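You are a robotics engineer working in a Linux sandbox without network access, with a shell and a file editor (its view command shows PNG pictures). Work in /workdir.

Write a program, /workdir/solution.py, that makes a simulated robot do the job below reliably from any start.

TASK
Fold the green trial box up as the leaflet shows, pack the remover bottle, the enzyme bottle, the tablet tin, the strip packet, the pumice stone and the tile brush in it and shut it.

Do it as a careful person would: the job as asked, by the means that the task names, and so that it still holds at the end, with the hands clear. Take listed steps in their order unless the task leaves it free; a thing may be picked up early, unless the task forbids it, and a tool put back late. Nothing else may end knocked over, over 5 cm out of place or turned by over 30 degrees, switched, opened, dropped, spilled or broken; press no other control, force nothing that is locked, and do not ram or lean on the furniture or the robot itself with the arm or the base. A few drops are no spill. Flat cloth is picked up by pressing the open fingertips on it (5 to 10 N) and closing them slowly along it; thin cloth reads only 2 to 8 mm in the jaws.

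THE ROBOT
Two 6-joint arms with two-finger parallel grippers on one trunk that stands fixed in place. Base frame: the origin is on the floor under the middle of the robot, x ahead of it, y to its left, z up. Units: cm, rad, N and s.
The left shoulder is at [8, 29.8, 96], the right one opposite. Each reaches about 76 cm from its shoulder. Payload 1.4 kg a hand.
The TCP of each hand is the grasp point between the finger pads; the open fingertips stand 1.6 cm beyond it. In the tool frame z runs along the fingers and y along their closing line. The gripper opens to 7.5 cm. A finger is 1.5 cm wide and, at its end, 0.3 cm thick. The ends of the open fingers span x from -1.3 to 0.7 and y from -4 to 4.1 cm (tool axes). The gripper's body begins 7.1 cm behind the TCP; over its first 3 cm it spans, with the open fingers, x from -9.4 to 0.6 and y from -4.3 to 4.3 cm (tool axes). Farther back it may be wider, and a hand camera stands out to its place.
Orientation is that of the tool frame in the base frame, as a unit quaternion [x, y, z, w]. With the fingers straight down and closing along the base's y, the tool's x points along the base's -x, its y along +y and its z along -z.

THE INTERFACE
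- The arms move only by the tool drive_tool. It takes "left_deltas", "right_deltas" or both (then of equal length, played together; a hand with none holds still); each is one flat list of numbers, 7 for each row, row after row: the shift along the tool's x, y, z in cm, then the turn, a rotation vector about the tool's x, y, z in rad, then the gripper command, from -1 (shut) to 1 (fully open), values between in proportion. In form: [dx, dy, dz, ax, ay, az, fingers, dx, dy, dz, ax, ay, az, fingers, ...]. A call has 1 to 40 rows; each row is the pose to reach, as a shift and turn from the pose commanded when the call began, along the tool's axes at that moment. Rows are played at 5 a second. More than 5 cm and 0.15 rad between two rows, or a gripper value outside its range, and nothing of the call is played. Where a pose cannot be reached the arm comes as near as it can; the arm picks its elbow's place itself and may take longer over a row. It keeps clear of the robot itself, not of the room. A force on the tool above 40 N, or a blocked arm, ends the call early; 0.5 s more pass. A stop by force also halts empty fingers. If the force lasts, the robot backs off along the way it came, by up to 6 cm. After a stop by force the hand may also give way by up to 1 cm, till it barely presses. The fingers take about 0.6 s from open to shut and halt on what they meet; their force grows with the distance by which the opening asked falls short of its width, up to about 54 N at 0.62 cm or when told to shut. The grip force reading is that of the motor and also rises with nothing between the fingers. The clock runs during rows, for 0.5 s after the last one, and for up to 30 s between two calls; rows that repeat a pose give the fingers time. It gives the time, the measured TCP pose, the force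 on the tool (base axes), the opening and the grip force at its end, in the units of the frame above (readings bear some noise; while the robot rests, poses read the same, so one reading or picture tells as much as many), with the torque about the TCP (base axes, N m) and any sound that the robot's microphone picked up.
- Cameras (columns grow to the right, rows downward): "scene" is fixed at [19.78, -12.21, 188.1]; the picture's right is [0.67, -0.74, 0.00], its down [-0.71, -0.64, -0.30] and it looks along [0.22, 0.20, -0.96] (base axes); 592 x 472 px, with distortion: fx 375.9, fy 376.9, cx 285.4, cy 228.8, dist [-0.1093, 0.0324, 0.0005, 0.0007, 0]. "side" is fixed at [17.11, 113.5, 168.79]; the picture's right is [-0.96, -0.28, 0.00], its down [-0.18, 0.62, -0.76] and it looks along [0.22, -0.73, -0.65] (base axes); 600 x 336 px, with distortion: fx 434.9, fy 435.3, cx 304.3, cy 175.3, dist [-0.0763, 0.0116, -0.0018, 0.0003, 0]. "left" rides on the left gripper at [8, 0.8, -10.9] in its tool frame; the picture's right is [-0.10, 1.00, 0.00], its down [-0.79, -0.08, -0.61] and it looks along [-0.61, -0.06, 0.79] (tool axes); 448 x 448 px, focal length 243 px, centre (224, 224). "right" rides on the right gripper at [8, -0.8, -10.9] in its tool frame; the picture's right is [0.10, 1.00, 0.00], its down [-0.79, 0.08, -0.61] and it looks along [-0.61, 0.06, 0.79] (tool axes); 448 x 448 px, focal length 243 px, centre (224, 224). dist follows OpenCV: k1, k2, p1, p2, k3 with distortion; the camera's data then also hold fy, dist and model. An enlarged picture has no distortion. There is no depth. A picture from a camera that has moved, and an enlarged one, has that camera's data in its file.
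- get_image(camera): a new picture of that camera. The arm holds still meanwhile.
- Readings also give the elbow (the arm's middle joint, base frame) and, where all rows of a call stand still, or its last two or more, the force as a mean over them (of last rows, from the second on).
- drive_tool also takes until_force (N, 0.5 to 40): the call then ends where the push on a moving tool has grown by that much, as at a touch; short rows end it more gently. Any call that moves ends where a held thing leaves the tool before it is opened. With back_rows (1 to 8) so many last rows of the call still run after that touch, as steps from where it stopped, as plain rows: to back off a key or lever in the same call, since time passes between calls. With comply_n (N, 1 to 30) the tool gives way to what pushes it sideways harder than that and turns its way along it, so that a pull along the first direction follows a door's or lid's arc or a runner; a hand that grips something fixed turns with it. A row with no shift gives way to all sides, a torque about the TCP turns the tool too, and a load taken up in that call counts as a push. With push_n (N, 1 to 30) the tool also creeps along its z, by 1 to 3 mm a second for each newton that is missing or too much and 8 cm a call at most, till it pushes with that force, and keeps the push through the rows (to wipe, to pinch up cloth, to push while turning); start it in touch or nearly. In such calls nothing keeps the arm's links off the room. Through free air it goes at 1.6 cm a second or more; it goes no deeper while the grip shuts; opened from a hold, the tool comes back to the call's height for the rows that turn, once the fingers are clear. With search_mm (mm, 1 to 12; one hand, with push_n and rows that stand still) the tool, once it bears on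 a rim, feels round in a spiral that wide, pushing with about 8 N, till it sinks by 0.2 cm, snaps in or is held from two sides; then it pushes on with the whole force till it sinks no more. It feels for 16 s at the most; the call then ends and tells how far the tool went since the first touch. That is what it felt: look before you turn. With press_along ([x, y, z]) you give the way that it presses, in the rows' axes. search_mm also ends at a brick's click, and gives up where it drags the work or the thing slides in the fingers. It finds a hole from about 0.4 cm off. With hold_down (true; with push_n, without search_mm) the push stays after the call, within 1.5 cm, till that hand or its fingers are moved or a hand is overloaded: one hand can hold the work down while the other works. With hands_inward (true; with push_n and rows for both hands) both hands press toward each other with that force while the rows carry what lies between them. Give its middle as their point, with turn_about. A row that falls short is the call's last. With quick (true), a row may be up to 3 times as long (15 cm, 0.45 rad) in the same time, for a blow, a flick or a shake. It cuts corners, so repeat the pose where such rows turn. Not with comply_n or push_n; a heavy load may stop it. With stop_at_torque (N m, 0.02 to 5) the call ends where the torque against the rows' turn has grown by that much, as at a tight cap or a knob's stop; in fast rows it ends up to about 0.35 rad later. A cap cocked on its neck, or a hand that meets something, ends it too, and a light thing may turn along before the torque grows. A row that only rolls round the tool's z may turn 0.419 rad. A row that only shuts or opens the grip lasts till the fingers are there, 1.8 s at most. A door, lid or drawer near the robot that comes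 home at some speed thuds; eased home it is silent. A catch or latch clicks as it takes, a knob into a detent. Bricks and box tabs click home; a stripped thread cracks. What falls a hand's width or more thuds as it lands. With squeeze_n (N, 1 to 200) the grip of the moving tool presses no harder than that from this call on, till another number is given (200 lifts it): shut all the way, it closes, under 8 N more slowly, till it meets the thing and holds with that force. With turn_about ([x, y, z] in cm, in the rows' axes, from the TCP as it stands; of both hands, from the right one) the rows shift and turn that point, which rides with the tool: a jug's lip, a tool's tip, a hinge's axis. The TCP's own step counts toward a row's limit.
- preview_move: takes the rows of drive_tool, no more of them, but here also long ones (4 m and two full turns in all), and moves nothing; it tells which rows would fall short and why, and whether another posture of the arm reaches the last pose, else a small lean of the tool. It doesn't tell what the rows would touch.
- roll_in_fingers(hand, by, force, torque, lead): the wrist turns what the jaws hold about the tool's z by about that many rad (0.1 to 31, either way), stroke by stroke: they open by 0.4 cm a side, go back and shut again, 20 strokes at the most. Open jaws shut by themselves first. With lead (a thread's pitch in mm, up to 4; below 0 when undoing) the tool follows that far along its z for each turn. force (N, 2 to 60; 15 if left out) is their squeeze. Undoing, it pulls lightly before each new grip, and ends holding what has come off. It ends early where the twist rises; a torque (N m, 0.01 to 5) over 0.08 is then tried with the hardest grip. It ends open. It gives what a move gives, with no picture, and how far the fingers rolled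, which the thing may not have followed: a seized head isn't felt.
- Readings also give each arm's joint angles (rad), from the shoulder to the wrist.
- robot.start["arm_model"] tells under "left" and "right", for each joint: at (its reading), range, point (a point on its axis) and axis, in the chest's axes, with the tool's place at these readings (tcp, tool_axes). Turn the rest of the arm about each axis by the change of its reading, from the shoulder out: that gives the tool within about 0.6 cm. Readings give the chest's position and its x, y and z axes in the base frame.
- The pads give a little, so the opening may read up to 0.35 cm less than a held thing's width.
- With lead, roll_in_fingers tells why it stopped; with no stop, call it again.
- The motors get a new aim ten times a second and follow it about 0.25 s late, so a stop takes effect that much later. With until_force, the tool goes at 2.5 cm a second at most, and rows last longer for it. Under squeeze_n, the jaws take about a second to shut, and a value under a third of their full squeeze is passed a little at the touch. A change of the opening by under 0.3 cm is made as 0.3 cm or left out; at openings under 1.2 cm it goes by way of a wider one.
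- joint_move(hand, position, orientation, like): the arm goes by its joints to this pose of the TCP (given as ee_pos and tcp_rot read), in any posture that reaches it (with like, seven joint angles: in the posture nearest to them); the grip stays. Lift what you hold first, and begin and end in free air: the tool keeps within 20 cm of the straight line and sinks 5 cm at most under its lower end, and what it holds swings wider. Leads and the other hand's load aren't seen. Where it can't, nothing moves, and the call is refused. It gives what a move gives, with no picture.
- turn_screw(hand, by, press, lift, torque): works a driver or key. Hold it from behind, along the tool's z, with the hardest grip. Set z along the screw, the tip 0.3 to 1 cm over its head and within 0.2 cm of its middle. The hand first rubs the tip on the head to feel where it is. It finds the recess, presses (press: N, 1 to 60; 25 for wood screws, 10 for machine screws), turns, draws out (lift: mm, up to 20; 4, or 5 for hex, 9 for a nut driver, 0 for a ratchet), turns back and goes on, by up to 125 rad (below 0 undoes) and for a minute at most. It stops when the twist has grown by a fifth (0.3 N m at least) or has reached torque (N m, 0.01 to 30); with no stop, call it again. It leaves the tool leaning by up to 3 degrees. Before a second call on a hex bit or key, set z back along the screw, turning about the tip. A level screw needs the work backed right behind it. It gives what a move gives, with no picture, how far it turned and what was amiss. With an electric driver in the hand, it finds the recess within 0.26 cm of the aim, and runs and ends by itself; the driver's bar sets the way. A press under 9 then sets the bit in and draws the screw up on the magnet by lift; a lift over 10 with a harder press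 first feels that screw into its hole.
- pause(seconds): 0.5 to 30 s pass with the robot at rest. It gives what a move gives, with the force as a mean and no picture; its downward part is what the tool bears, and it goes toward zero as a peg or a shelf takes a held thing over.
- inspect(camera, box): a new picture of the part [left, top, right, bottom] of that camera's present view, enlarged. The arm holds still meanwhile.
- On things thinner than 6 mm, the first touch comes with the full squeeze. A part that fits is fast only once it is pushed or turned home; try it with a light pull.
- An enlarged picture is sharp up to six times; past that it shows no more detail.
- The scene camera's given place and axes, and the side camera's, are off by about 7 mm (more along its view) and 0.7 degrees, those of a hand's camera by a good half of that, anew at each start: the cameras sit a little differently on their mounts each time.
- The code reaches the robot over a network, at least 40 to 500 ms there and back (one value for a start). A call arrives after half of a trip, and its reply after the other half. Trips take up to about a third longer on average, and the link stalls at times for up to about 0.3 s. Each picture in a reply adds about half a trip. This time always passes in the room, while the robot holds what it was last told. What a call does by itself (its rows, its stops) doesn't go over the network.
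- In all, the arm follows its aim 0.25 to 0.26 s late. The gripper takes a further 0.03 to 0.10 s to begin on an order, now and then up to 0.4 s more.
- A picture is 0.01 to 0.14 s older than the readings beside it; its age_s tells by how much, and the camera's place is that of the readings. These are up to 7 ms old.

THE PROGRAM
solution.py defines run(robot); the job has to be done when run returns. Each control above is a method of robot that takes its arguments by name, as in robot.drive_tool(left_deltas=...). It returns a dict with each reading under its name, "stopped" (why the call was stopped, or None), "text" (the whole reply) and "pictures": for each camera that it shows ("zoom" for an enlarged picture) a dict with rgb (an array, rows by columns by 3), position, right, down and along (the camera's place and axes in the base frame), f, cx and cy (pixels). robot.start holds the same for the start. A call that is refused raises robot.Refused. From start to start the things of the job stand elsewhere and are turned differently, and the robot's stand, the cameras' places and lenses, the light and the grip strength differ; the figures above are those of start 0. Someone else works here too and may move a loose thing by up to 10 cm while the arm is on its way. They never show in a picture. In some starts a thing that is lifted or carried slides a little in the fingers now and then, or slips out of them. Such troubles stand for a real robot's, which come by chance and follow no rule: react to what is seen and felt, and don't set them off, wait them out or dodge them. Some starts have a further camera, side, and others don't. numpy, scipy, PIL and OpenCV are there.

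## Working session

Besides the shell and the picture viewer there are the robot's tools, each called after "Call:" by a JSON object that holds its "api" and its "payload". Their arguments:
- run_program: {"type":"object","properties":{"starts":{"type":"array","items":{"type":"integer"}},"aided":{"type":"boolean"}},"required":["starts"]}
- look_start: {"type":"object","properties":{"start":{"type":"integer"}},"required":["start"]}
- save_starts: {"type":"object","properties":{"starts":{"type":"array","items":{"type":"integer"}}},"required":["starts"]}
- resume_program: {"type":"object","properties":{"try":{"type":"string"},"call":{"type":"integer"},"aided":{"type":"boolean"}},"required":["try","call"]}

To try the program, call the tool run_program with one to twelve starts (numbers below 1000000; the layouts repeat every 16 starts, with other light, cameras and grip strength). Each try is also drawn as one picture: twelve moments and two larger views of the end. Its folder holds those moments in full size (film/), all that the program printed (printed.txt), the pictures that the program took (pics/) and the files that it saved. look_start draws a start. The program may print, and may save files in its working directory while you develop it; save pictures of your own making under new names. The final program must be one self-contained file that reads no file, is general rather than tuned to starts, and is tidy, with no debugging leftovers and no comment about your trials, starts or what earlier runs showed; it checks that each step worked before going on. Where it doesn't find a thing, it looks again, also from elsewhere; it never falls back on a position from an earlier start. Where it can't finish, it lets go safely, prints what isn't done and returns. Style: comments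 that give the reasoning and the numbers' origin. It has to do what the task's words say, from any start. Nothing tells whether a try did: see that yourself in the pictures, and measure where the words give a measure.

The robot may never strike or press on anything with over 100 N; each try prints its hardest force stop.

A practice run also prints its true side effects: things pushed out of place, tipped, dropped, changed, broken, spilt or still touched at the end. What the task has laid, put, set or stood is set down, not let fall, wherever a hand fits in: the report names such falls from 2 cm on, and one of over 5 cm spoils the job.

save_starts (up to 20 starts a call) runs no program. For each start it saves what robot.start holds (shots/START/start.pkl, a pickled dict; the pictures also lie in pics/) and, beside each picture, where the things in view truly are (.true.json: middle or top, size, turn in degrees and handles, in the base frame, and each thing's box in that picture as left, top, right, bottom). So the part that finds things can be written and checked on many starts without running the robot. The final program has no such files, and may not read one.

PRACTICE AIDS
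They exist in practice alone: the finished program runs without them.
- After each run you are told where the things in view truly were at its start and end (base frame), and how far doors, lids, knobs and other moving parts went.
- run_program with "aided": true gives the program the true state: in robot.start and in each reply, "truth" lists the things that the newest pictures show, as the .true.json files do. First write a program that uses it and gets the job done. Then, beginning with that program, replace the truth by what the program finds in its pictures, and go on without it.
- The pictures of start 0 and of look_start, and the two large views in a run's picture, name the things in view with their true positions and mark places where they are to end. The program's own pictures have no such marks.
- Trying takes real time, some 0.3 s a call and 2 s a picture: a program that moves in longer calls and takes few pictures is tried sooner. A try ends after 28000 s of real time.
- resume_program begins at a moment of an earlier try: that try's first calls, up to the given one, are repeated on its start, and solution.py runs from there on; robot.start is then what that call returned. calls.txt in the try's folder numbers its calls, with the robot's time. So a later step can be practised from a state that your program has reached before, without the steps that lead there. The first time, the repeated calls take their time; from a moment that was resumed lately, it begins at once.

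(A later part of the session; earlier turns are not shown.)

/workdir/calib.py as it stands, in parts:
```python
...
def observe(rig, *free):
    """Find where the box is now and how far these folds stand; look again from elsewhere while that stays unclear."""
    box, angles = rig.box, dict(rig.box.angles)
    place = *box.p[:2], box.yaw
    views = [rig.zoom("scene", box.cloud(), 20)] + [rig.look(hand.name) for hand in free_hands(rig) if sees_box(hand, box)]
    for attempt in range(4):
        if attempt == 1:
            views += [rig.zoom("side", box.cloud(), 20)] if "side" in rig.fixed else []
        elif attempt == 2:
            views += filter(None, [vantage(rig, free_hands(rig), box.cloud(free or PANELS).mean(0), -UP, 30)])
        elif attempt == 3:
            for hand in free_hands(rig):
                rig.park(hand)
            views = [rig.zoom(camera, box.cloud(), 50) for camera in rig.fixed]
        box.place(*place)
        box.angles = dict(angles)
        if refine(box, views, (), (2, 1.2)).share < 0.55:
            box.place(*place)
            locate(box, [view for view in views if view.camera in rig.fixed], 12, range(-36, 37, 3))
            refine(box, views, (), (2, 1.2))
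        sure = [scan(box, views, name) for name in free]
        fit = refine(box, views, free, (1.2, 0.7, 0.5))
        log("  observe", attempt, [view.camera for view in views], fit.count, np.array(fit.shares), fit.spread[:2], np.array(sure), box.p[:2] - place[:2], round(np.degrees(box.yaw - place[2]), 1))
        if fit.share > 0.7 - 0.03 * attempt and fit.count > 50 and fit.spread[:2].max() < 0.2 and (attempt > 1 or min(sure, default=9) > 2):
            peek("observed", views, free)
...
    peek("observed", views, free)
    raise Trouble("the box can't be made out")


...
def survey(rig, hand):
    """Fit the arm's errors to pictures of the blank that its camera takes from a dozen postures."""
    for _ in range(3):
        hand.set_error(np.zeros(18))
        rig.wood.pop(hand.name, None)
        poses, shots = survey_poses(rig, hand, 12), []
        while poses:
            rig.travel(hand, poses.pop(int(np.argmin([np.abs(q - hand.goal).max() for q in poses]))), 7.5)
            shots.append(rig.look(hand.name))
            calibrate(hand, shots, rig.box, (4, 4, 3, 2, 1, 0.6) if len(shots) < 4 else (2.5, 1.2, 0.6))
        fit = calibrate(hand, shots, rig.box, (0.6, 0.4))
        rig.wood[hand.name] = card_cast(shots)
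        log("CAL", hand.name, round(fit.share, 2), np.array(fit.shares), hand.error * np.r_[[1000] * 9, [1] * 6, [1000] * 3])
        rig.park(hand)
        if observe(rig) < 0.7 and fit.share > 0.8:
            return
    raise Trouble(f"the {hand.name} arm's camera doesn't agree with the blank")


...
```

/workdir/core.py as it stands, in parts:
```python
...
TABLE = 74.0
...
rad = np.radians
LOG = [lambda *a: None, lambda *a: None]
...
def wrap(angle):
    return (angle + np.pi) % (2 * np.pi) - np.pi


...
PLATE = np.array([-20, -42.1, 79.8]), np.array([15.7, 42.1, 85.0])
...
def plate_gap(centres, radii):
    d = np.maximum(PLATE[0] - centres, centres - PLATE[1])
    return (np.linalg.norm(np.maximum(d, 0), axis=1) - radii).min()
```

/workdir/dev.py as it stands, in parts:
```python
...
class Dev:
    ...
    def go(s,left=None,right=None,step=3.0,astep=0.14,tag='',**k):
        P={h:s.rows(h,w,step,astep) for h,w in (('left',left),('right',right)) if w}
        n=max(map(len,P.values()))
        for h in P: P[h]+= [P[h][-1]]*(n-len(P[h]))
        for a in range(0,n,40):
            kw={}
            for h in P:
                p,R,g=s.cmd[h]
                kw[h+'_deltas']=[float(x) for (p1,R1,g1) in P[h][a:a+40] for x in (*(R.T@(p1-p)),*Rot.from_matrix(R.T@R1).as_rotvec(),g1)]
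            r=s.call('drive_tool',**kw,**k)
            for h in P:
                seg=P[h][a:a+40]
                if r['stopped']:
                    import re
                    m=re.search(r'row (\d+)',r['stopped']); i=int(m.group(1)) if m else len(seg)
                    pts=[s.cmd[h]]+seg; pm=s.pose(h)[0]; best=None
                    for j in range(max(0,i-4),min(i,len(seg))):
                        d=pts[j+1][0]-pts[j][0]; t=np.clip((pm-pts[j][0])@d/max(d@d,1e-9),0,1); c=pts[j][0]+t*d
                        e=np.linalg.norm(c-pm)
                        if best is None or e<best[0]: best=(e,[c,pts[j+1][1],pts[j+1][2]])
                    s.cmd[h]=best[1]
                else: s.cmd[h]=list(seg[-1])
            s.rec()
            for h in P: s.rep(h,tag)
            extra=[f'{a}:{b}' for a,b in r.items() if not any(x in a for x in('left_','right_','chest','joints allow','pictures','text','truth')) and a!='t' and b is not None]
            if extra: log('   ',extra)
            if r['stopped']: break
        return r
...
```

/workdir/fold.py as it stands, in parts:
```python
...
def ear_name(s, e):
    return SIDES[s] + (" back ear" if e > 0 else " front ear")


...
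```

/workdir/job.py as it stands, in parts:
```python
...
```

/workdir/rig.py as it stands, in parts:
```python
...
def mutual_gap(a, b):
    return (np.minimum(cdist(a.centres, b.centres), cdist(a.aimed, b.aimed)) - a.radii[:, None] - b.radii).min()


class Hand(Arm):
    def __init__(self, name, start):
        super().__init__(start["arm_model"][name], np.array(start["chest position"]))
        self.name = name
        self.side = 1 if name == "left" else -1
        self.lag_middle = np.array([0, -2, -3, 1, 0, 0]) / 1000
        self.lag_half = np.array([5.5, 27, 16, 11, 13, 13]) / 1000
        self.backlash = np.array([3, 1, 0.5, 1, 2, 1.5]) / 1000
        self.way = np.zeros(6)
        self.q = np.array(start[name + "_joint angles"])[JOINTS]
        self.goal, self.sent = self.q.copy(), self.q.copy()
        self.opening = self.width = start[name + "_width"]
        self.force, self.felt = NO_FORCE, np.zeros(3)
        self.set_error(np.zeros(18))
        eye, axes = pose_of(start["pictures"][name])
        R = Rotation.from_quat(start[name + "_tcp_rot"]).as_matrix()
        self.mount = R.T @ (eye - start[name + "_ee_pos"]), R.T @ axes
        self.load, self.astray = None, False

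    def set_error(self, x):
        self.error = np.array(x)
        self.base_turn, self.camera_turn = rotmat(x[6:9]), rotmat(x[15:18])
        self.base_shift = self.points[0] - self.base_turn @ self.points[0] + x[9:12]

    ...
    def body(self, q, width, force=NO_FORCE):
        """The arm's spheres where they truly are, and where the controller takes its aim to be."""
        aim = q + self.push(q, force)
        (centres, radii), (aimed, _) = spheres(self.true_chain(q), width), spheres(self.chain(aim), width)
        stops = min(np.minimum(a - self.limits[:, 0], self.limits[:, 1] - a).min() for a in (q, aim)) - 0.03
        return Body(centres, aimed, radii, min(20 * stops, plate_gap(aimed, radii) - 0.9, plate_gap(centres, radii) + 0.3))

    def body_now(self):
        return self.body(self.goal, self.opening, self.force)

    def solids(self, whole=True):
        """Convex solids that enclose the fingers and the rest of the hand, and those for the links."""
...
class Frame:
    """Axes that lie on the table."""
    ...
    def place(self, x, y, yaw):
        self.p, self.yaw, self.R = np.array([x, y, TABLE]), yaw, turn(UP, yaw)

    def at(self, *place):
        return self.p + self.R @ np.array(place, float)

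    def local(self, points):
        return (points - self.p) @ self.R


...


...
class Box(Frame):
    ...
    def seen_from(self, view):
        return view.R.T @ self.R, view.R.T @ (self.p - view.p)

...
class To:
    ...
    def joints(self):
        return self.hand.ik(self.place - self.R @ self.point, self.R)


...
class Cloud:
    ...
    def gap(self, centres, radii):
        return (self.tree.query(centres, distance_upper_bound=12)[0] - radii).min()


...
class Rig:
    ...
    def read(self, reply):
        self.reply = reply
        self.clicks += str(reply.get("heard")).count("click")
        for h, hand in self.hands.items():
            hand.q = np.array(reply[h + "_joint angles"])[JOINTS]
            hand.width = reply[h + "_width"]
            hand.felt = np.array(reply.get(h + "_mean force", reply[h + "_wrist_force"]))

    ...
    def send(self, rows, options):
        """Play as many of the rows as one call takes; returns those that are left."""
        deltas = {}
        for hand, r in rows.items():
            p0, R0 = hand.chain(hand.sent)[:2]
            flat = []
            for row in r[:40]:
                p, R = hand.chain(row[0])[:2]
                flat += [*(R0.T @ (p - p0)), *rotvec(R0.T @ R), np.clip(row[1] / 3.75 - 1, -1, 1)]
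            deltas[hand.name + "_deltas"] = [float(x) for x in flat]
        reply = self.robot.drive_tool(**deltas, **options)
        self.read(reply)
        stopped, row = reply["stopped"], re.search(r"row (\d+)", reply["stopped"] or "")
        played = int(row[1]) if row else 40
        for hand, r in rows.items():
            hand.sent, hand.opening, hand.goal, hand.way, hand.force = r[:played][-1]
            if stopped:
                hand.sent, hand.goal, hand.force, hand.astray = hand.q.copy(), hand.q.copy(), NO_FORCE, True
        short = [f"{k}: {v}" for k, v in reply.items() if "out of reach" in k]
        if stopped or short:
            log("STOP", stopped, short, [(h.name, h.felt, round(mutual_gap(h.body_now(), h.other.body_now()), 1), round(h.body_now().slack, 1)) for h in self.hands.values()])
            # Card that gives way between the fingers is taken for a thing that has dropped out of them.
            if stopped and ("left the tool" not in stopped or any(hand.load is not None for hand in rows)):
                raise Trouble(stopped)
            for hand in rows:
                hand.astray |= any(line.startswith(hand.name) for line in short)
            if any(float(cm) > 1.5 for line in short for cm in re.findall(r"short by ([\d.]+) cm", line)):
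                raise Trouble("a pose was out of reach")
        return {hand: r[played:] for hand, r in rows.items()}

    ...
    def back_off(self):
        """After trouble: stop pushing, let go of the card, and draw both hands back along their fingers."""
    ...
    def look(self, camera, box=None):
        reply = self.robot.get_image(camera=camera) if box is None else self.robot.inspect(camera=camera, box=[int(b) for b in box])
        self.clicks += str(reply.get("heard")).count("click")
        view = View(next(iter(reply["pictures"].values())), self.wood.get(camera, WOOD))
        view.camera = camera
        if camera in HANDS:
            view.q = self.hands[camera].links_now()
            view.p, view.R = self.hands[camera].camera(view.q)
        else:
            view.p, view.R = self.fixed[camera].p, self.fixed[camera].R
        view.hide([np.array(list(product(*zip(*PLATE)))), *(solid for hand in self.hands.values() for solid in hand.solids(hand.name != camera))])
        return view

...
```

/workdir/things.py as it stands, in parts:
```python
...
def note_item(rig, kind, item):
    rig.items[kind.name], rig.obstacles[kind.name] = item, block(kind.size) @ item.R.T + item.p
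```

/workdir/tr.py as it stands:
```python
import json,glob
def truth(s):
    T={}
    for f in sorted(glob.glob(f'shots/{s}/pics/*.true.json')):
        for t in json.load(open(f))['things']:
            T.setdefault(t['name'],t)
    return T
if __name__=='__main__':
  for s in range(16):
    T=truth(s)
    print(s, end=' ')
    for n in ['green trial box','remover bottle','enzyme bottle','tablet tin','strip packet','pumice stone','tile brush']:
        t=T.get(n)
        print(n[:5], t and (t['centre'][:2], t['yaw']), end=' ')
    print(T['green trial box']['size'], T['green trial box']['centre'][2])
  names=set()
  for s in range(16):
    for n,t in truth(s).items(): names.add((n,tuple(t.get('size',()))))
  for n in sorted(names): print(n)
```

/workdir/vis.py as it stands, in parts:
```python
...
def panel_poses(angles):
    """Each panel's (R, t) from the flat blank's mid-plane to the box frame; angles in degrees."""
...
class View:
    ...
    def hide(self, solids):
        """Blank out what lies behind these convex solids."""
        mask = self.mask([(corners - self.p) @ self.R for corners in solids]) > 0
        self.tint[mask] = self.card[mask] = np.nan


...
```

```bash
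    item = rig.items[kind.name]
    around, points = others(rig, kind) + [rig.box.cloud()], block(kind.size) @ item.R.T
    free, ways = Cloud(*around), [(length, turn(UP, rad(a)) @ U) for length in (5, 9) for a in range(0, 360, 30)]
    for length, way in sorted(ways, key=lambda w: w[0] + abs(np.linalg.norm(item.p + w[0] * w[1] - [12, np.sign(item.p[1]) * 28, TABLE]) - 32)):
        there = Frame(*(item.p + length * way)[:2], item.yaw)
        if there.p[0] < rig.edge + 4 or min(free.gap(item.p + t * way + points, 0) for t in (length / 2, length)) < 1.5 or plan_item(rig, kind, there, target).margin < 0.8:
            continue
        ahead = np.abs(points @ cross(UP, way)) < 1.2
        start = item.p - TABLE * UP + ((points[ahead] @ way).min() - 1.2) * way + 0.8 * UP

        def options():
            for hand, azimuth, tilt, spin in product(rig.hands.values(), range(0, 360, 30), (10, 25, 37, 48), range(-180, 180, 30)):
                finger = Finger(hand, Frame(), leaning(azimuth, tilt, spin))
                path = [finger.to(start + 5 * UP), finger.to(start), finger.to(start + (length + 1) * way), finger.to(start + length * way + 5 * UP)]
                yield tilt / 20, path, path
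        choice = Site(around, [rig.obstacles[kind.name]]).choose(options())
        if choice.margin > -0.3:
            path = chosen(choice, f"slide the {kind.name}")
            rig.go(path[0])
            rig.move(*path[1:], speed=6)
            return note_item(rig, kind, there)


def look_at_item(rig, hand, kind):
    """Find a thing again near where it was, with the camera of the hand above it; False if it isn't there."""
    view, item, box = rig.look(hand.name), rig.items[kind.name], rig.box
    for plate in box.plates():
        normal = cross(plate[1] - plate[0], plate[2] - plate[1])
        if (box.local(view.p) - plate[0]) @ normal * ((box.local(item.p + UP) - plate[0]) @ normal) < 0:
            view.hide([plate @ box.R.T + box.p])
    inside = in_box(rig, item)
    for reach, most, least in ((2, 20, 0.5 if inside else 0.7), (12, 180, 0.68)):
        score, found = spot_item(view, kind, item, reach, most, on_card=inside)
        log("  item", kind.name, round(score, 2), item.local(found.p)[:2], round(np.degrees(wrap(found.yaw - item.yaw))))
        peek("item", view, kind, found)
        if score > least:
            note_item(rig, kind, found)
            return True
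    return False


def pick_up(rig, kind, target):
    """Plan, go above the thing and look; plan anew if it lies elsewhere by then."""
    for _ in range(5):
        item = rig.items[kind.name]
        choice = plan_item(rig, kind, item, target)
        if choice.margin < -0.5 and not in_box(rig, item):
            shove(rig, kind, target)
            item = rig.items[kind.name]
            choice = plan_item(rig, kind, item, target)
        g, play = chosen(choice, f"take the {kind.name}")
        log("grasp", g.hand.name, g.taker.R[:, 2], g.spot)
        rig.park(g.hand.other)
        rig.go(g.take(7 if in_box(rig, item) else 5, play))
        if not look_at_item(rig, g.hand, kind):
            rig.park(g.hand)
            find_items(rig, [kind])
            continue
        found = rig.items[kind.name]
        if np.linalg.norm(found.p - item.p) > 2 or abs(wrap(found.yaw - item.yaw)) > 0.3:
            continue
        g.taker.frame = turned(found, g.taker.frame.yaw - item.yaw)
        rig.move(g.take(2.2, play))
        g.taker.trim = (g.spot - g.taker.where()) * (U + V)
        rig.move(g.take(0, play), g.take(0, 0.6, 3), g.take(rows=2), rest=5, squeeze_n=25)
        log("  took", g.hand.width, g.taker.where() - g.spot, g.taker.trim)
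        if abs(g.hand.width - g.width) < 0.7:
            return g
        rig.move(g.take(0, play, 3), g.take(7, play), squeeze_n=200)
    raise Trouble(f"the {kind.name} can't be taken")


def set_down(rig, g):
    rig.move(g.put(3))
    g.putter.trim = (g.spot - g.putter.where()) * (U + V)
    rig.move(g.put(1.2), g.put(-0.2, None, -2 * UP, 4), rest=3)
    log("  set", g.hand.width, g.putter.where() - g.spot, g.putter.trim, g.hand.felt)
    g.hand.load = None
    rig.move(g.put(0, 0.6, rows=3), g.put(0, 0.6, rows=2), g.put(8, 0.6), squeeze_n=200)


def transfer(rig, kind, target):
    """Take a thing to the place that target() gives, and see where it has come to lie."""
    g = pick_up(rig, kind, target())
    hand, source, way = g.hand, rig.items[kind.name], g.putter.frame.yaw - target().yaw
    held = np.r_[g.taker.where()[0], g.spot[1:]]
    hand.load = (block(kind.size) - held) @ g.square + g.taker.point
    del rig.obstacles[kind.name]
    try:
        rig.move(g.take(7 if in_box(rig, source) else 5))
        g.spot = held
        rig.go(g.put(7 if in_box(rig, target()) else 5))
        if in_box(rig, target()):
            observe(rig)
        g.putter.frame = turned(target(), way)
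        if abs(hand.width - g.width) > 0.8:
            raise Trouble(f"the {kind.name} has slipped")
    except Trouble:
        if hand.width > 1.5:
            g.putter.frame = g.taker.frame
            rig.go(g.put(7))
            set_down(rig, g)
        note_item(rig, kind, source)
        raise
    set_down(rig, g)
    note_item(rig, kind, g.putter.frame)
    return look_at_item(rig, hand, kind)


def packing_place(box, kind):
    place = Frame(*box.at(*kind.spot, 0)[:2], box.yaw + np.arctan2(-kind.across[0], kind.across[1]))
    place.p[2] += CARD
    return place


def packed(rig, kind, play):
    """Whether a thing lies within play (cm) of its place, and clear of where the wings and the flap come down."""
    item = rig.items[kind.name]
    u, v, _ = rig.box.local(np.vstack(kind.solids) @ item.R.T + item.p).T
    return np.linalg.norm(rig.box.local(item.p)[:2] - kind.spot) < play and np.abs(u).max() < 9.35 and v.min() > -7.75


def work_zone(box, stations):
    """Points that the blank passes over on its way to these stations, and that the hands need round it there."""
    flat = np.vstack(list(PANEL_CLOUDS.values()))[::2]
    room = np.vstack([block((42, 24, 0))[::2], block((14, 8, 0))[::2] - 23 * V])
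    places = [Frame(*(box.p + t * (s.p - box.p))[:2], box.yaw + t * wrap(s.yaw - box.yaw)) for s in stations for t in np.linspace(0, 1, 7)]
    return np.vstack([flat @ place.R.T + place.p for place in places] + [room @ s.R.T + s.p for s in stations])


def put_aside(rig, kind, zone):
    """Take a thing to the nearest vacant place outside the zone from which it is easily taken again."""
    item, around = rig.items[kind.name], Cloud(*(cloud * [1, 1, 0] for cloud in others(rig, kind)))
    places = [Frame(x, y, item.yaw + yaw) for x in np.arange(max(rig.edge + 6, 26), 62, 3) for y in range(-57, 58, 3) for yaw in (0, np.pi / 2)]
    for place in sorted(places, key=lambda place: np.linalg.norm(place.p - item.p) + abs(place.yaw - item.yaw)):
        points = block((*kind.size[:2], 0))[::2] @ place.R.T + place.p
        if zone.gap(points, 0) > 3.5 and around.gap(points * [1, 1, 0], 0) > 3.5 and plan_item(rig, kind, place, place).score > -0.3:
            log("aside", kind.name, item.p[:2], place.p[:2])
            return transfer(rig, kind, lambda: place)
    raise Trouble(f"there is no room to put the {kind.name} aside")
E
python3 - <<'E'
s=open('/workdir/lid.py').read()
a=s.index('def take_wall'); b=s.index('def outside')
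s=s[:a]+'''def take_wall(rig, finger, place):
    rig.park(finger.hand.other)
    approach(rig, finger.to(place + 7 * UP, width=4.5))
    rig.move(finger.to(place, width=4.5), finger.to(place, rows=5), rest=4, squeeze_n=35)
    log("  wall", finger.hand.name, finger.where() - place, finger.hand.width)
    rig.holder, finger.spot = finger, place
    if not 0.6 < finger.hand.width < 1.3:
        raise Trouble("the fingers missed the front wall")
    follow_grip(rig)


def follow_grip(rig):
    """The box goes where the hand that grips its wall goes."""
    finger = rig.holder
    p, R = finger.hand.now()
    along, (turned, shift) = R @ finger.R.T @ U, panel_poses(rig.box.angles)["base"]
    yaw = np.arctan2(along[1], along[0])
    rig.box.place(*(p + R @ finger.point - turn(UP, yaw) @ (turned @ finger.spot + shift))[:2], yaw)


def leave_wall(rig):
    finger, rig.holder = rig.holder, None
    rig.move(finger.to(finger.spot, rows=3), finger.to(finger.spot, width=3.5, rows=3), finger.to(finger.spot + 7 * UP, width=3.5), squeeze_n=200)


def shift_box(rig, target, later=()):
    """The right hand puts the box there by its front wall and keeps it so; its grip is to serve for the later places too."""
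    def options():
        for cost, finger, place in front_grips(rig.right, rig.box):
            yield cost, (finger, place), [finger.to(place + 7 * UP), *(moved(finger, b, -10 * UP) for b in (rig.box, target, *later))]
    if not rig.holder:
        take_wall(rig, *chosen(Site(rig.obstacles.values()).choose(options()), "take the front wall"))
    if apart(rig.box, target) > 2 or rig.box.angles.get("base", 0) != target.angles.get("base", 0):
        rig.park(rig.left)
        rig.move(moved(rig.holder, rig.box, UP, 3), moved(rig.holder, target, UP), moved(rig.holder, target, -10 * UP, 4), speed=6)
        rig.box.angles["base"] = target.angles.get("base", 0)
        follow_grip(rig)


def tip_tray(rig):
    """Tip the tray up about the back crease while the lid stays on the table."""
    box = rig.box

    def tipped(finger, place, angle):
        hinge = np.array([place[0], 9.15, 0.1])
        return finger.to(hinge, -min(angle, 60) / 10 * UP, 1, turn(U, -rad(angle)) @ finger.R, point=finger.point + finger.R.T @ (hinge - place))

    def options():
        for hand, top in product(rig.hands.values(), (85, 78, 70, 60)):
            for cost, finger, place in front_grips(hand, box):
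                yield cost + (85 - top) / 6, (finger, place, top), [finger.to(place + 7 * UP), *(tipped(finger, place, a) for a in (0, top / 2, top))]
    let_go(rig)
    finger, place, top = chosen(Site(rig.obstacles.values()).choose(options()), "tip the tray")
    log("tip", finger.hand.name, place, top)
    take_wall(rig, finger, place)
    rig.move(*(tipped(finger, place, a) for a in np.linspace(0, top, 26)), rest=15)
    peek("tipped", "back")
    rig.move(*(tipped(finger, place, a) for a in np.linspace(top, 0, 20)), finger.to(place))
    follow_grip(rig)
    box.angles["back"] = 0.33 * top
    leave_wall(rig)


def pinching(hand, box, name, point, R, angles, width, rows):
    """The waypoint of a fingertip at a point of the flat blank, once it is folded to these angles."""
    turned, shift = panel_poses(angles)[name]
    return Finger(hand, box, turned @ R, width, (0, 0, TIP)).to(turned @ point + shift, rows=rows)


def pinch(rig, hand, open_, shut):
    rig.move(open_, shut, rest=3)
    log("  pinched", hand.width, hand.felt)
    if hand.width < 0.08:
        raise Trouble("the fingers missed the card")


def fold_wing(rig, s):
    box, hand, name = rig.box, rig.left, SIDES[s] + " wing"

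    def options():
        for splay, lift in product((0, 15), (0, 15)):
            along = -V * np.cos(rad(splay)) - s * U * np.sin(rad(splay))

            def to(wing, width=0.0, draw=0.0, rows=1, R=frame(along, np.cross(along, -s * U)), lift=lift):
                angles = {**box.angles, name: wing, "back": box.angles["back"] + lift * np.clip((wing - 85) / 60, 0, 1)}
                return pinching(hand, box, name, [13.0 * s, 27.9, 0] - draw * R[:, 2], R, angles, width, rows)
            yield splay / 30 + lift / 40, to, [to(start, 4.5, 5), to(start), to(75), to(148), to(85, 2, 5)]
    observe(rig, "back")
    start = box.angles.get(name, 0)
    to = chosen(Site(rig.obstacles.values(), other=rig.right.body_now()).choose(options()), f"fold the {name}")
    rig.go(to(start, 4.5, 5))
    pinch(rig, hand, to(start, 4.5), to(start, rows=4))
    rig.move(*(to(a) for a in np.linspace(start, 148, 16)), rest=15)
    peek("held", name)
    rig.move(*(to(a) for a in np.linspace(140, 85, 7)), to(85, 2.2, rows=3), to(85, 2.2, 6))
    box.angles[name] = 84


def fold_flap(rig):
    box, hand = rig.box, rig.left

    def options():
        for u, slant, flip, low in product((0, -4, 4), (0, 20, 40), (1, -1), (45, 32)):
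            def to(flap, back, width=0.0, draw=0.0, rows=1, u=u, R=frame(-V * np.cos(rad(slant)) + U * np.sin(rad(slant)), UP * flip)):
                return pinching(hand, box, "flap", [u, 33.6, 0] - draw * R[:, 2], R, {**box.angles, "flap": flap, "back": back}, width, rows)
            yield slant / 80 + (50 - low) / 30 + abs(u) / 10, (to, low), \\
                [to(start, rest, 4.5, 6), to(start, rest), to(60, (rest + low) / 2), to(125, low), to(72, rest, 3, 6)]
    observe(rig, "back")
    start, rest = box.angles.get("flap", 0), box.angles["back"]
    to, low = chosen(Site(rig.obstacles.values(), other=rig.right.body_now()).choose(options()), "fold the flap")
    rig.go(to(start, rest, 4.5, 6))
    pinch(rig, hand, to(start, rest, 4.5), to(start, rest, rows=4))
    rig.move(*(to(*angles) for angles in np.linspace((start, rest), (125, low), 20)), rest=15)
    peek("held", "flap")
    rig.move(*(to(*angles) for angles in np.linspace((118, low), (72, rest), 7)), to(72, rest, 3, rows=3), to(72, rest, 3, 6))
    box.angles["flap"] = 69


def outside(name, v, off=0.0, **angles):
    """A point on the outer face of the back wall, lid or flap."""
    turned, shift = panel_poses({"back": 90, **angles})[name]
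    return turned @ [0, v, -CARD / 2 - off] + shift


def miss(waypoint, box):
    p, R = waypoint.hand.now()
    return box.R.T @ (p + R @ waypoint.point - waypoint.place)


def shut_lid(rig):
    box, left, right = rig.box, rig.left, rig.right
    now = box.angles["back"], box.angles.get("lid", 0)
    course = [(45, 5, 29, 0.5), (60, 15, 28, 1), (72, 28, 26, 1.5), (81, 42, 24, 2), (87, 52, 23, 2.5), (90, 58, 22.5, 3)]
    course = [c for c in course[:-1] if c[0] + c[1] > sum(now) + 8] + course[-1:]
    course.insert(0, (*now, course[0][2] + 0.5, 0))
    stop, rest = np.array([0, 9.6, 4.3]), np.array([0, -8.0, 6.1])

    def pushers():
        for lean, slant, flip in product((60, 50), (0, 15, 30), (1, -1)):
            finger = Finger(left, box, ramp(V, lean, slant, flip), 0.0, (-0.1, 0, TIP))

            def to(back, lid, v, force, off=0.0, draw=0.0, finger=finger):
                normal = panel_poses({"back": back, "lid": lid})["lid"][0] @ UP
                return finger.to(outside("lid", v + draw, 0.3 + off, back=back, lid=lid), force * normal, 4)
            yield slant / 30 + (60 - lean) / 20, (finger, to), [to(*course[0], 2.5, 6), to(*course[0], 2.5), *(to(*c) for c in course), finger.to(stop, -6 * V)]

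    def jaws():
        for slant, flip in product((0, 15, 30), (1, -1)):
            def to(lid, flap, force=(0, 0, 0), shift=(0, 0, 0), lean=None, width=None, rows=3, slant=slant, flip=flip):
                upper, lower = outside("lid", 31.74 - 2.7, lid=lid), outside("flap", 31.74 + 2.8, lid=lid, flap=flap)
                _, dv, dz = upper - lower
                width = width or np.hypot(dv, dz)
                R = ramp(-V, np.degrees(np.arctan2(dz, dv)) if lean is None else lean, slant, flip)
                return Finger(right, box, R, width, (-0.1, pad_side(R, V) * width / 2, TIP)).to(upper + shift, force, rows)
            yield slant / 30, to, [to(50, 70, lean=20, width=7.5), to(64, 70), to(66, 112, 5 * V), to(80, 110, 5 * V), to(90, 90, -8 * UP, lean=10, width=7.5)]
    site = Site(rig.obstacles.values())
    (back, push), vee = chosen(site.choose(pushers()), "lift the lid"), chosen(site.choose(jaws()), "tuck the flap in")
    front = Finger(right, box, frame((0, np.sin(rad(48)), -np.cos(rad(48))), U), 6.0, (-0.1, 0, TIP))
    rig.park(left)
    approach(rig, front.to(rest + 4 * UP))
    rig.move(front.to(rest + 0.5 * UP), front.to(rest, -10 * UP, 5))
    rig.holder, front.spot = front, rest
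    rig.go(push(*course[0], 2.5, 6))
    rig.move(push(*course[0], 2.5), *(push(*c) for c in course))
    log("  down", left.felt, back.where() - outside("lid", 22.5, 0.3, lid=58))
    rig.move(front.to(rest, rows=3), front.to(rest - 6 * V + 1.5 * UP))
    box.angles.update(back=90, lid=58)
    rig.holder, back.spot = back, back.where()
    peek("shut", "back", "lid", "flap")
    rig.go(vee(46, 70, lean=20, width=7.5))
    rig.move(vee(63, 70, -1.5 * UP, lean=20, width=7.5, rows=8))
    rig.move(back.to(back.where() + (0, 2, 1)), back.to((0, 11.5, 8)), back.to(stop + 1.5 * V), back.to(stop, -2 * V, 4))
    log("  backed", back.where() - stop, miss(vee(63, 70, lean=20, width=7.5), box))
    peek("shut", "back", "lid", "flap")
    rig.move(vee(64, 60, -1.5 * UP), *(vee(64, f, (f - 60) / 52 * 3 * V - 1.5 * UP) for f in (80, 96, 112)), back.to(stop, -2 * V, 3), back.to(stop, -4 * V, 9))
    trim = np.zeros(3)
    for _ in range(3):
        error = miss(vee(64, 112, shift=(back.where() - stop) * V), box) * (V + UP)
        log("  folded", error, back.where() - stop, right.felt, left.felt)
        peek("shut", "back", "lid", "flap")
        if np.abs(error).max() < 0.35:
            break
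        trim -= error
        rig.move(vee(64, 112, 3 * V - 1.5 * UP, trim))
    rig.move(vee(79, 112, 3 * V - 2.5 * UP, trim, rows=8))
    log("  entered", miss(vee(79, 112), box), right.felt)
    peek("shut", "back", "lid", "flap")
    rig.move(vee(80, 75, -3 * UP, rows=5), vee(80, 90, -3 * UP, lean=12, width=7.5, rows=8), back.to(stop, -2 * V, 5))
    log("  free", miss(vee(80, 90, lean=12, width=7.5), box), right.felt)
    rig.move(vee(90, 90, -5 * UP, lean=12, width=7.5, rows=10), rest=10)
    log("  pressed", miss(vee(90, 90, lean=12, width=7.5), box), right.felt)
    peek("shut", "back", "lid", "flap")
    rig.holder = None
    rig.move(vee(90, 90, lean=12, width=7.5), vee(90, 90, shift=6 * UP, lean=12, width=7.5, rows=8), back.to(stop, rows=2), back.to(stop + 3 * V + 2 * UP))
    box.angles.update(back=90, lid=90, flap=90)
    rig.park(left)
'''
open('/workdir/lid.py','w').write(s)
s=open('/workdir/rig.py').read()
s=s.replace('''def panel_cloud(''','''def apart(a, b):
    """How far (cm) two places of the box lie apart at its walls."""
    return np.linalg.norm(a.p - b.p) + 15 * abs(wrap(a.yaw - b.yaw))


def panel_cloud(''')
open('/workdir/rig.py','w').write(s)
s=open('/workdir/calib.py').read()
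s=s.replace("return np.linalg.norm(box.p[:2] - place[:2]) + 15 * abs(wrap(box.yaw - place[2]))","return apart(box, Frame(*place))")
open('/workdir/calib.py','w').write(s)
E
cat > job.py <<'E'
from pack import *

WORK_PLACE, WING_PLACE, FLAP_PLACE, PACKING_PLACE = (38.7, -1, 8), (38.6, -4.3, 30, {"base": 20}), (38.6, 1.7, 5), (39.6, -1.3, 10)


def persist(rig, what, act, done, *folds, tries=3):
    """Do a step and look at what has come of it, until it is done."""
    for _ in range(tries):
        if done():
            return
        log("STEP", what)
        try:
            act()
            observe(rig, *folds)
        except (Trouble, rig.robot.Refused) as trouble:
            print(f"Trouble while trying to {what}: {trouble}")
            log("TROUBLE", trouble)
            rig.back_off()
            rig.box.angles["base"] = 0
            observe(rig, *folds)
    if not done():
        raise Trouble(f"couldn't {what}")


def crease(rig, name, least, act, *folds):
    persist(rig, f"fold the {name}", act, lambda: rig.box.angles.get(name, 0) > least, name, *folds, tries=4)


def bring_to(rig, place):
    persist(rig, "move the blank", lambda: carry_box(rig, place), lambda: apart(rig.box, place) < 2.2)


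def prepare(rig):
    get_bearings(rig)
    for hand in rig.hands.values():
        survey(rig, hand)
    find_items(rig, KINDS)


def fold_sides(rig):
    box, work = rig.box, rig.station(*WORK_PLACE)
    first = max(SIDES, key=lambda s: plan_side(rig, box, s).score)
    places = [Box(work.p[0] + first * shift, work.p[1], work.yaw, {SIDES[first]: 88}) for shift in (0, 2.5, 5)]
    place = max(places, key=lambda place: plan_side(rig, place, -first).score - apart(place, work) / 2)
    log("first", first, "second at", place.p[:2], "work", work.p[:2])
    zone = Cloud(work_zone(box, [place, work]))
    for kind in KINDS:
        persist(rig, f"put the {kind.name} aside", lambda: put_aside(rig, kind, zone), lambda: zone.gap(rig.obstacles[kind.name], 0) > 1.5)
    crease(rig, SIDES[first], 78, lambda: fold_side(rig, first))
    bring_to(rig, place)
    crease(rig, SIDES[-first], 78, lambda: fold_side(rig, -first))
    bring_to(rig, work)


def fold_ears(rig):
    for e, s in product((1, -1), SIDES):
        crease(rig, ear_name(s, e), 70, lambda: fold_ear(rig, s, e))


def fold_front(rig):
    for s in SIDES:
        nudge_side(rig, s)
    crease(rig, "front", 38, lambda: raise_front(rig))


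def latch_front(rig):
    rig.clicks = 0
    persist(rig, "roll the inner wall over", lambda: roll_over(rig), lambda: rig.clicks > 0 and rig.box.angles["front"] > 80, "front")


def fold_back(rig):
    crease(rig, "back", 17, lambda: tip_tray(rig))


def fold_lid_edges(rig):
    wings, flap, packing = (rig.station(*place) for place in (WING_PLACE, FLAP_PLACE, PACKING_PLACE))
    for s in SIDES:
        crease(rig, SIDES[s] + " wing", 70, lambda: (shift_box(rig, wings, [flap, packing]), fold_wing(rig, s)))
    crease(rig, "flap", 55, lambda: (shift_box(rig, flap, [packing]), fold_flap(rig)))
    persist(rig, "move the box", lambda: (shift_box(rig, packing), leave_wall(rig)), lambda: not rig.holder and apart(rig.box, packing) < 3, "back")


def pack(rig):
    for kind in KINDS:
        persist(rig, f"pack the {kind.name}", lambda: transfer(rig, kind, lambda: packing_place(rig.box, kind)), lambda: packed(rig, kind, 1.3), tries=4)


def shut(rig):
    persist(rig, "shut the lid", lambda: shut_lid(rig), lambda: rig.box.angles["back"] > 80 and rig.box.angles.get("lid", 0) > 84, "back", "lid")
    rig.park(rig.right)


STAGES = [("find the blank and the things", prepare), ("fold the sides up", fold_sides), ("fold the ears in", fold_ears), ("fold the front up", fold_front),
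          ("roll the inner wall over", latch_front), ("fold the back up", fold_back), ("fold the wings and the flap in", fold_lid_edges),
          ("pack the things", pack), ("shut the lid", shut)]


def run(robot):
    rig = Rig(robot)
    for number, (_, stage) in enumerate(STAGES):
        try:
            stage(rig)
        except (Trouble, robot.Refused) as trouble:
            rig.back_off()
            print(f"Stopped: {trouble}. Not done: " + ", ".join(name for name, _ in STAGES[number:]) + ".")
            return
    print("The box is folded, packed and shut.")
E
```

```text
(no output)
```

```bash
cd /workdir && df -h . | tail -1 && cat > devh.py <<'E'
"""development harness: logging, truth, checkpoints"""
import numpy as np, pickle, sys, cv2, time, traceback, os
import core
np.set_printoptions(precision=2,suppress=True,linewidth=260)
FILE=open('log.txt','w')
def say(*a): print(*a,file=FILE,flush=True)
core.LOG[0]=say
import job
from job import *
SH={'left side':'near','right side':'far','left back ear':'near back ear','right back ear':'far back ear','left front ear':'near front ear','right front ear':'far front ear',
    'front wall':'front','wall top':'top','inner wall':'inner','back wall':'back','lid':'lid','lid flap':'flap','left lid wing':'near wing','right lid wing':'far wing'}
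def short(n): return n.replace('near ','n').replace('far ','f').replace('back ear','BE').replace('front ear','FE')
TIMES={}
class Proxy:
    def __init__(s,robot,n=0,truth=None):
        s.r=robot; s.n=n; s.start=robot.start; s.Refused=robot.Refused; s.truth=truth or {}; s.moved=n; s.t=0; s.note(robot.start)
    def note(s,r):
        for t in r.get('truth',[]) or []:
            n=t['name'].replace('green trial box ',''); s.truth[SH.get(n,n)]=dict(t,seen=s.n)
    def __getattr__(s,name):
        def f(**k):
            s.n+=1; t=time.time(); r=getattr(s.r,name)(**k); s.last=r
            if name in('get_image','inspect'): s.note(r)
            else: s.moved=s.n
            c=TIMES.setdefault(name,[0,0,0]); c[0]+=1; c[1]+=time.time()-t; now=r.get('t',s.t); c[2]+=now-s.t; s.t=now
            x=[f'{a}:{b}' for a,b in r.items() if not any(w in a for w in('left_','right_','chest','joints allow','pictures','text','truth','taken','times','stop','out of reach')) and a!='t' and b is not None]
            if x: say('   #',s.n,x)
            return r
        return f
    def fresh(s): return {n:t for n,t in s.truth.items() if t['seen']>s.moved}
look0=Rig.look
def look(rig,camera,box=None):
    v=look0(rig,camera,box)
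    if isinstance(rig.robot,Proxy):
        p=dict(next(iter(rig.robot.last['pictures'].values()))); p['rgb']=cv2.imencode('.png',p['rgb'])[1]
        v.meta=dict(pic=p,camera=camera,p=v.p,R=v.R,wood=rig.wood.get(camera,WOOD),solids=[np.array(list(product(*zip(*PLATE))))]+[s for h in rig.hands.values() for s in h.solids(h.name!=camera)])
    return v
Rig.look=look
def unpack(m):
    v=View(dict(m['pic'],rgb=cv2.imdecode(m['pic']['rgb'],1)),m['wood']); v.p,v.R,v.camera=m['p'],m['R'],m['camera']; v.hide(m['solids']); return v
def mine(rig,t):
    """a true place in the program's frame"""
    a,b=rig.first; return Frame(*a.at(*b.local(np.array(t['centre'])))[:2],rad(t['yaw'])+a.yaw-b.yaw)
def angles(T): return ' '.join(f"{short(k)}={t['now']:.0f}" for k,t in sorted(T.items()) if 'now' in t and abs(t['now'])>1.5)
def hooks(rig,assist=False,pics=('shut',)):
    P=rig.robot; os.makedirs('obs',exist_ok=True)
    def peek(tag,*a):
        T=P.fresh()
        if tag=='observed':
            views,free=a; b=rig.box; t=T.get('green trial box')
            if not hasattr(rig,'first') and P.truth: t0=P.truth['green trial box']; rig.first=Frame(*b.p[:2],b.yaw),Frame(*t0['centre'][:2],rad(t0['yaw']))
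            true=t and mine(rig,t)
            pickle.dump(dict(views=[v.meta for v in views],free=free,box=(*b.p[:2],b.yaw),angles=b.angles,truth=T,true=true and (*true.p[:2],true.yaw)),open(f'obs/{P.n:03d}.pkl','wb'))
            err=true and np.r_[true.local(b.p)[:2],np.degrees(wrap(b.yaw-true.yaw))]
            bad=[n for n in free if n in T and abs(T[n]['now']-b.angles[n])>8]+(['pose'] if t and not b.angles.get('base') and apart(true,b)>0.8 else [])
            say(f'  [{P.n} t{P.t:.0f}]','VISBAD '+str(bad) if bad else 'est',b.p[:2],round(np.degrees(b.yaw),1),{short(n):round(b.angles[n]) for n in free},'err',err,'TRUE',angles(T))
            if assist:
                for n in bad:
                    if n=='pose': b.place(*true.p[:2],true.yaw)
                    else: b.angles[n]=T[n]['now']
        elif tag=='item':
            view,kind,found=a; t=T.get(kind.name); true=t and mine(rig,t)
            pickle.dump(dict(views=[view.meta],kind=kind.name,found=(found.p,found.R),truth=T),open(f'obs/{P.n:03d}_item.pkl','wb'))
            if t: say(f'  [{P.n}] item err',true.local(found.p)[:2],round((np.degrees(found.yaw-true.yaw)+90)%180-90),'z',t['centre'][2],'tilt',t['tilt'],'in box',rig.box.local(true.p)[:2])
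        elif P.truth:
            cam=rig.holder.hand.other.name if rig.holder else 'scene'; v=rig.look(cam)
            if tag in pics: keep(v,f'{tag}{P.n}_{cam}')
            say(f'  [{P.n}] {tag}:',angles(P.fresh()))
    core.LOG[1]=peek
def keep(view,name,box=None):
    im=view.rgb[:,:,::-1]; im=np.clip(im*(110/np.median(im)),0,255).astype(np.uint8)
    if box is not None:
        im[np.isnan(view.card)]//=2
        for x in rim(view,*box.seen_from(view),panel_poses(box.angles)).px: cv2.circle(im,tuple(np.round(x).astype(int)),1,(0,0,255),-1)
    if name: cv2.imwrite(name+'.png',im)
    return im
def save(rig):
    P=rig.robot; rig.robot=None; reply,rig.reply=getattr(rig,'reply',None),None; fixed=rig.fixed; rig.fixed={c:copy(v) for c,v in fixed.items()}
    for v in rig.fixed.values(): v.rgb=v.tint=v.card=None
    pickle.dump((rig,P.n,P.truth),open(f'obs/st_{P.n}.pkl','wb')); rig.robot,rig.reply,rig.fixed=P,reply,fixed
def load(robot,run,n):
    rig,n,truth=pickle.load(open(f'/workdir/runs/{run}/obs/st_{n}.pkl','rb')); rig.robot=robot and Proxy(robot,n,truth); return rig
def play(rig,first=0,last=8,**k):
    """the job's stages with a checkpoint before each step"""
    hooks(rig,**k)
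    def logger(*a):
        if a[0]=='STEP': save(rig); a=(*a,f'@{rig.robot.n}',f't{rig.robot.t:.0f}',time.strftime('%H:%M'))
        if not a[0].startswith('   travel') or a[-1]>0: say(*a)
    core.LOG[0]=logger
    for number in range(first,last+1):
        logger('STEP',f'== stage {number}')
        try: STAGES[number][1](rig)
        except (Trouble,rig.robot.Refused) as e:
            say('FAILED',number,e,[f"{f.name}:{f.lineno}" for f in traceback.extract_tb(sys.exc_info()[2])][1:]); rig.back_off(); return
    logger('STEP','== end'); say('DONE')
def guard(f):
    def run(robot):
        t=time.time(); say('began',time.strftime('%H:%M:%S'))
        try: f(robot)
        except Exception: say("EXC",[f"{f.name}:{f.lineno}" for f in traceback.extract_tb(sys.exc_info()[2])][1:],repr(sys.exc_info()[1]))
        say('took %.0f s, cpu %.0f'%(time.time()-t,time.process_time()),'calls,real,robot:',{k:np.round(v).tolist() for k,v in TIMES.items()})
    return run
job.print=say
def explain(rig,ways,walls=(),others=()):
    for w in ways:
        q=w.joints()
        if q is None: print('  no ik'); continue
        H=w.hand; c,a,r,sl=b=H.body(q,w.width,w.force)
        print('  q',q,'plate %.1f %.1f'%(plate_gap(c,r),plate_gap(a,r)),'slack %.1f'%sl,'table %.1f'%((c[8:,2]-r[8:]).min()-TABLE),
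          ' '.join('%s %.1f'%(k[:4],Cloud(o).gap(c,r)) for k,o in rig.obstacles.items() if Cloud(o).gap(c,r)<3),'walls %.1f'%Cloud(*walls).gap(c[8:],r[8:]),'other %.1f'%min([mutual_gap(b,o) for o in others]+[99]))
E
cat > dry.py <<'E'
"""dry run of the job against a robot that is always where it is told to be: dry.py START [all]"""
import os,sys,pickle,time,glob; N=int(sys.argv[1]); os.chdir('/workdir'); sys.path.insert(0,'/workdir')
from tr import truth; T=truth(N)
os.makedirs(f'/tmp/dry/{N}',exist_ok=True); os.chdir(f'/tmp/dry/{N}')
import devh; from devh import *
import calib,things,pack as packm
S=pickle.load(open(f'/workdir/shots/{N}/start.pkl','rb'))
class Fake:
    start=S; Refused=KeyError
    def reply(s,**k): return {**{a:b for a,b in S.items() if a not in('arm_model','pictures')},'pictures':{}}
    drive_tool=pause=joint_move=reply
    def get_image(s,camera,**k): return {'pictures':{camera:S['pictures'][camera]}}
    inspect=get_image
Rig.read=lambda s,r: None
play0=Rig.play
def p(s,*a,**k):
    play0(s,*a,**k); f=sys._getframe(); names={}
    while f: names[f.f_code.co_name]=f; f=f.f_back
    least=0.88 if 'take_wall' in names else 0.2
    for n in('pick_up','transfer'):
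        if n in names and 'g' in names[n].f_locals: least=names[n].f_locals['g'].width
    if 'roll_over' in names: s.clicks=2
    for h in s.hands.values():
        h.q=h.goal+h.way*h.backlash; h.width=max(h.opening,least); b=h.body_now(); g=mutual_gap(b,h.other.body_now())
        if h in a[0] and (b.slack<0 or g<1): say('DRY tight',h.name,round(b.slack,1),round(g,1),list(names)[1:4])
Rig.play=p
import __main__
def stub(f,g): f.__code__=g.__code__; f.__defaults__=g.__defaults__; f.__globals__['M']=__main__
def cal(rig,hand):
    for f in sorted(glob.glob(f'/workdir/runs/*_start{N}/st_cal.pkl')): hand.set_error(pickle.load(open(f,'rb'))['hands'][hand.name]['error'])
def items(rig,kinds):
    t=T['green trial box']; rig.first=Frame(*rig.box.p[:2],rig.box.yaw),Frame(*t['centre'][:2],rad(t['yaw']))
    for k in kinds: note_item(rig,k,mine(rig,T[k.name]))
stub(calib.observe,lambda rig,*free:0); stub(calib.survey,lambda rig,hand:M.cal(rig,hand)); stub(things.find_items,lambda rig,kinds:M.items(rig,kinds))
stub(packm.look_at_item,lambda rig,hand,kind:True); devh.save=lambda rig:None
t=time.time(); guard(lambda r:play(Rig(Proxy(r))))(Fake())
L=open('log.txt').read().splitlines()
if len(sys.argv)>2: print('\n'.join(l[:200] for l in L if not l.startswith(('  ','STEP'))))
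else:
    print(N,' '.join((l.split()[-3][:5]+':' if float(l.split()[-1])<1 or float(l.split()[-2])<-4 else '')+('%s/%s'%tuple(l.split()[-2:]) if float(l.split()[-1])<1 or float(l.split()[-2])<-4 else '.') for l in L if l.startswith('PLAN')),'%.0fs'%(time.time()-t))
    print(''.join('    '+l[:170]+'\n' for l in L if l.startswith(('EXC','DRY','FAIL','TROU','aside','first','   travel'))),end='')
E
cat > solution.py <<'E'
import sys; sys.path.insert(0,'/workdir')
from devh import *
@guard
def run(robot):
    play(Rig(Proxy(robot)),assist=True)
E
python3 dry.py 11 all
```

```text
/dev/vda        252G  3.2G   78G   4% /
began 12:12:31
blank [52.55  3.79] 22.3 394 [1. 1.]
room [(np.float32(1.58), array([75.5, 12.5]), np.float64(29.0)), (np.float32(1.55), array([76.,  9.]), np.float64(29.0))]
first -1 second at [38.75  0.48] work [38.75  0.48]
aside remover bottle [ 36.4 -21.1] [ 35. -36.]
PLAN take the remover bottle 0.0 5.0
grasp right [ 0.  0. -1.] [0.  0.  0.7]
PLAN raise the near side -4.7 1.6
side right [-10.15  -3.5   -0.  ] [ 0.21 -0.74 -0.64] [ 0.23  0.67 -0.71]
PLAN move the blank 0.0 3.7
PLAN raise the far side -3.4 2.0
side left [10.15  3.5   0.  ] [-0.21  0.74 -0.64] [-0.23 -0.67 -0.71]
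PLAN fold the far back ear -2.3 2.3
ear far back ear [-0.34 -0.94  0.  ] [ 0.  0. -1.] [0, 0, 0]
PLAN fold the near back ear -2.7 1.6
ear near back ear [ 0.36  0.79 -0.5 ] [-0.06 -0.51 -0.86] [np.float64(0.07), 0, 0]
PLAN fold the far front ear -1.8 1.6
ear far front ear [0. 1. 0.] [ 0.  0. -1.] [np.float64(0.0), 0, 0]
PLAN fold the near front ear -1.6 1.8
ear near front ear [0. 1. 0.] [ 0.  0. -1.] [np.float64(0.0), 0, 0]
PLAN right the far side -3.2 0.6
PLAN right the near side -2.6 1.0
PLAN raise the front -2.6 1.2
front [ -2.5  -20.29   0.  ] [-1.  0. -0.] [ 0.    0.71 -0.71]
PLAN roll the inner wall over -2.5 0.6
PLAN tip the tray -1.9 5.0
tip left [ 0.  -8.8  2.2] 78
PLAN take the front wall 0.0 5.4
PLAN fold the far wing 0.0 8.1
PLAN fold the near wing 0.0 7.0
PLAN fold the flap -0.8 3.4
PLAN take the remover bottle -0.2 1.5
grasp right [ 0.  0. -1.] [0.  0.  0.7]
PLAN take the enzyme bottle -0.0 3.3
grasp right [ 0.  0. -1.] [0.  0.  0.7]
PLAN take the tablet tin -2.0 0.9
grasp right [ 0.    0.17 -0.98] [0.   0.   0.91]
PLAN take the strip packet -0.5 1.6
grasp left [-0.26  0.   -0.97] [0.  0.  0.7]
PLAN take the pumice stone -0.5 2.8
grasp left [-0.26  0.   -0.97] [0.  0.  0.7]
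PLAN take the tile brush -1.5 1.3
grasp left [ 0.5   0.   -0.87] [0.  0.  0.7]
PLAN lift the lid -0.3 1.4
PLAN tuck the flap in 0.0 2.3
DONE
took 19 s, cpu 19 calls,real,robot: {'drive_tool': [198.0, 0.0, 0.0], 'get_image': [4.0, 0.0, 0.0], 'inspect': [4.0, 0.0, 0.0], 'pause': [2.0, 0.0, 0.0]}
```

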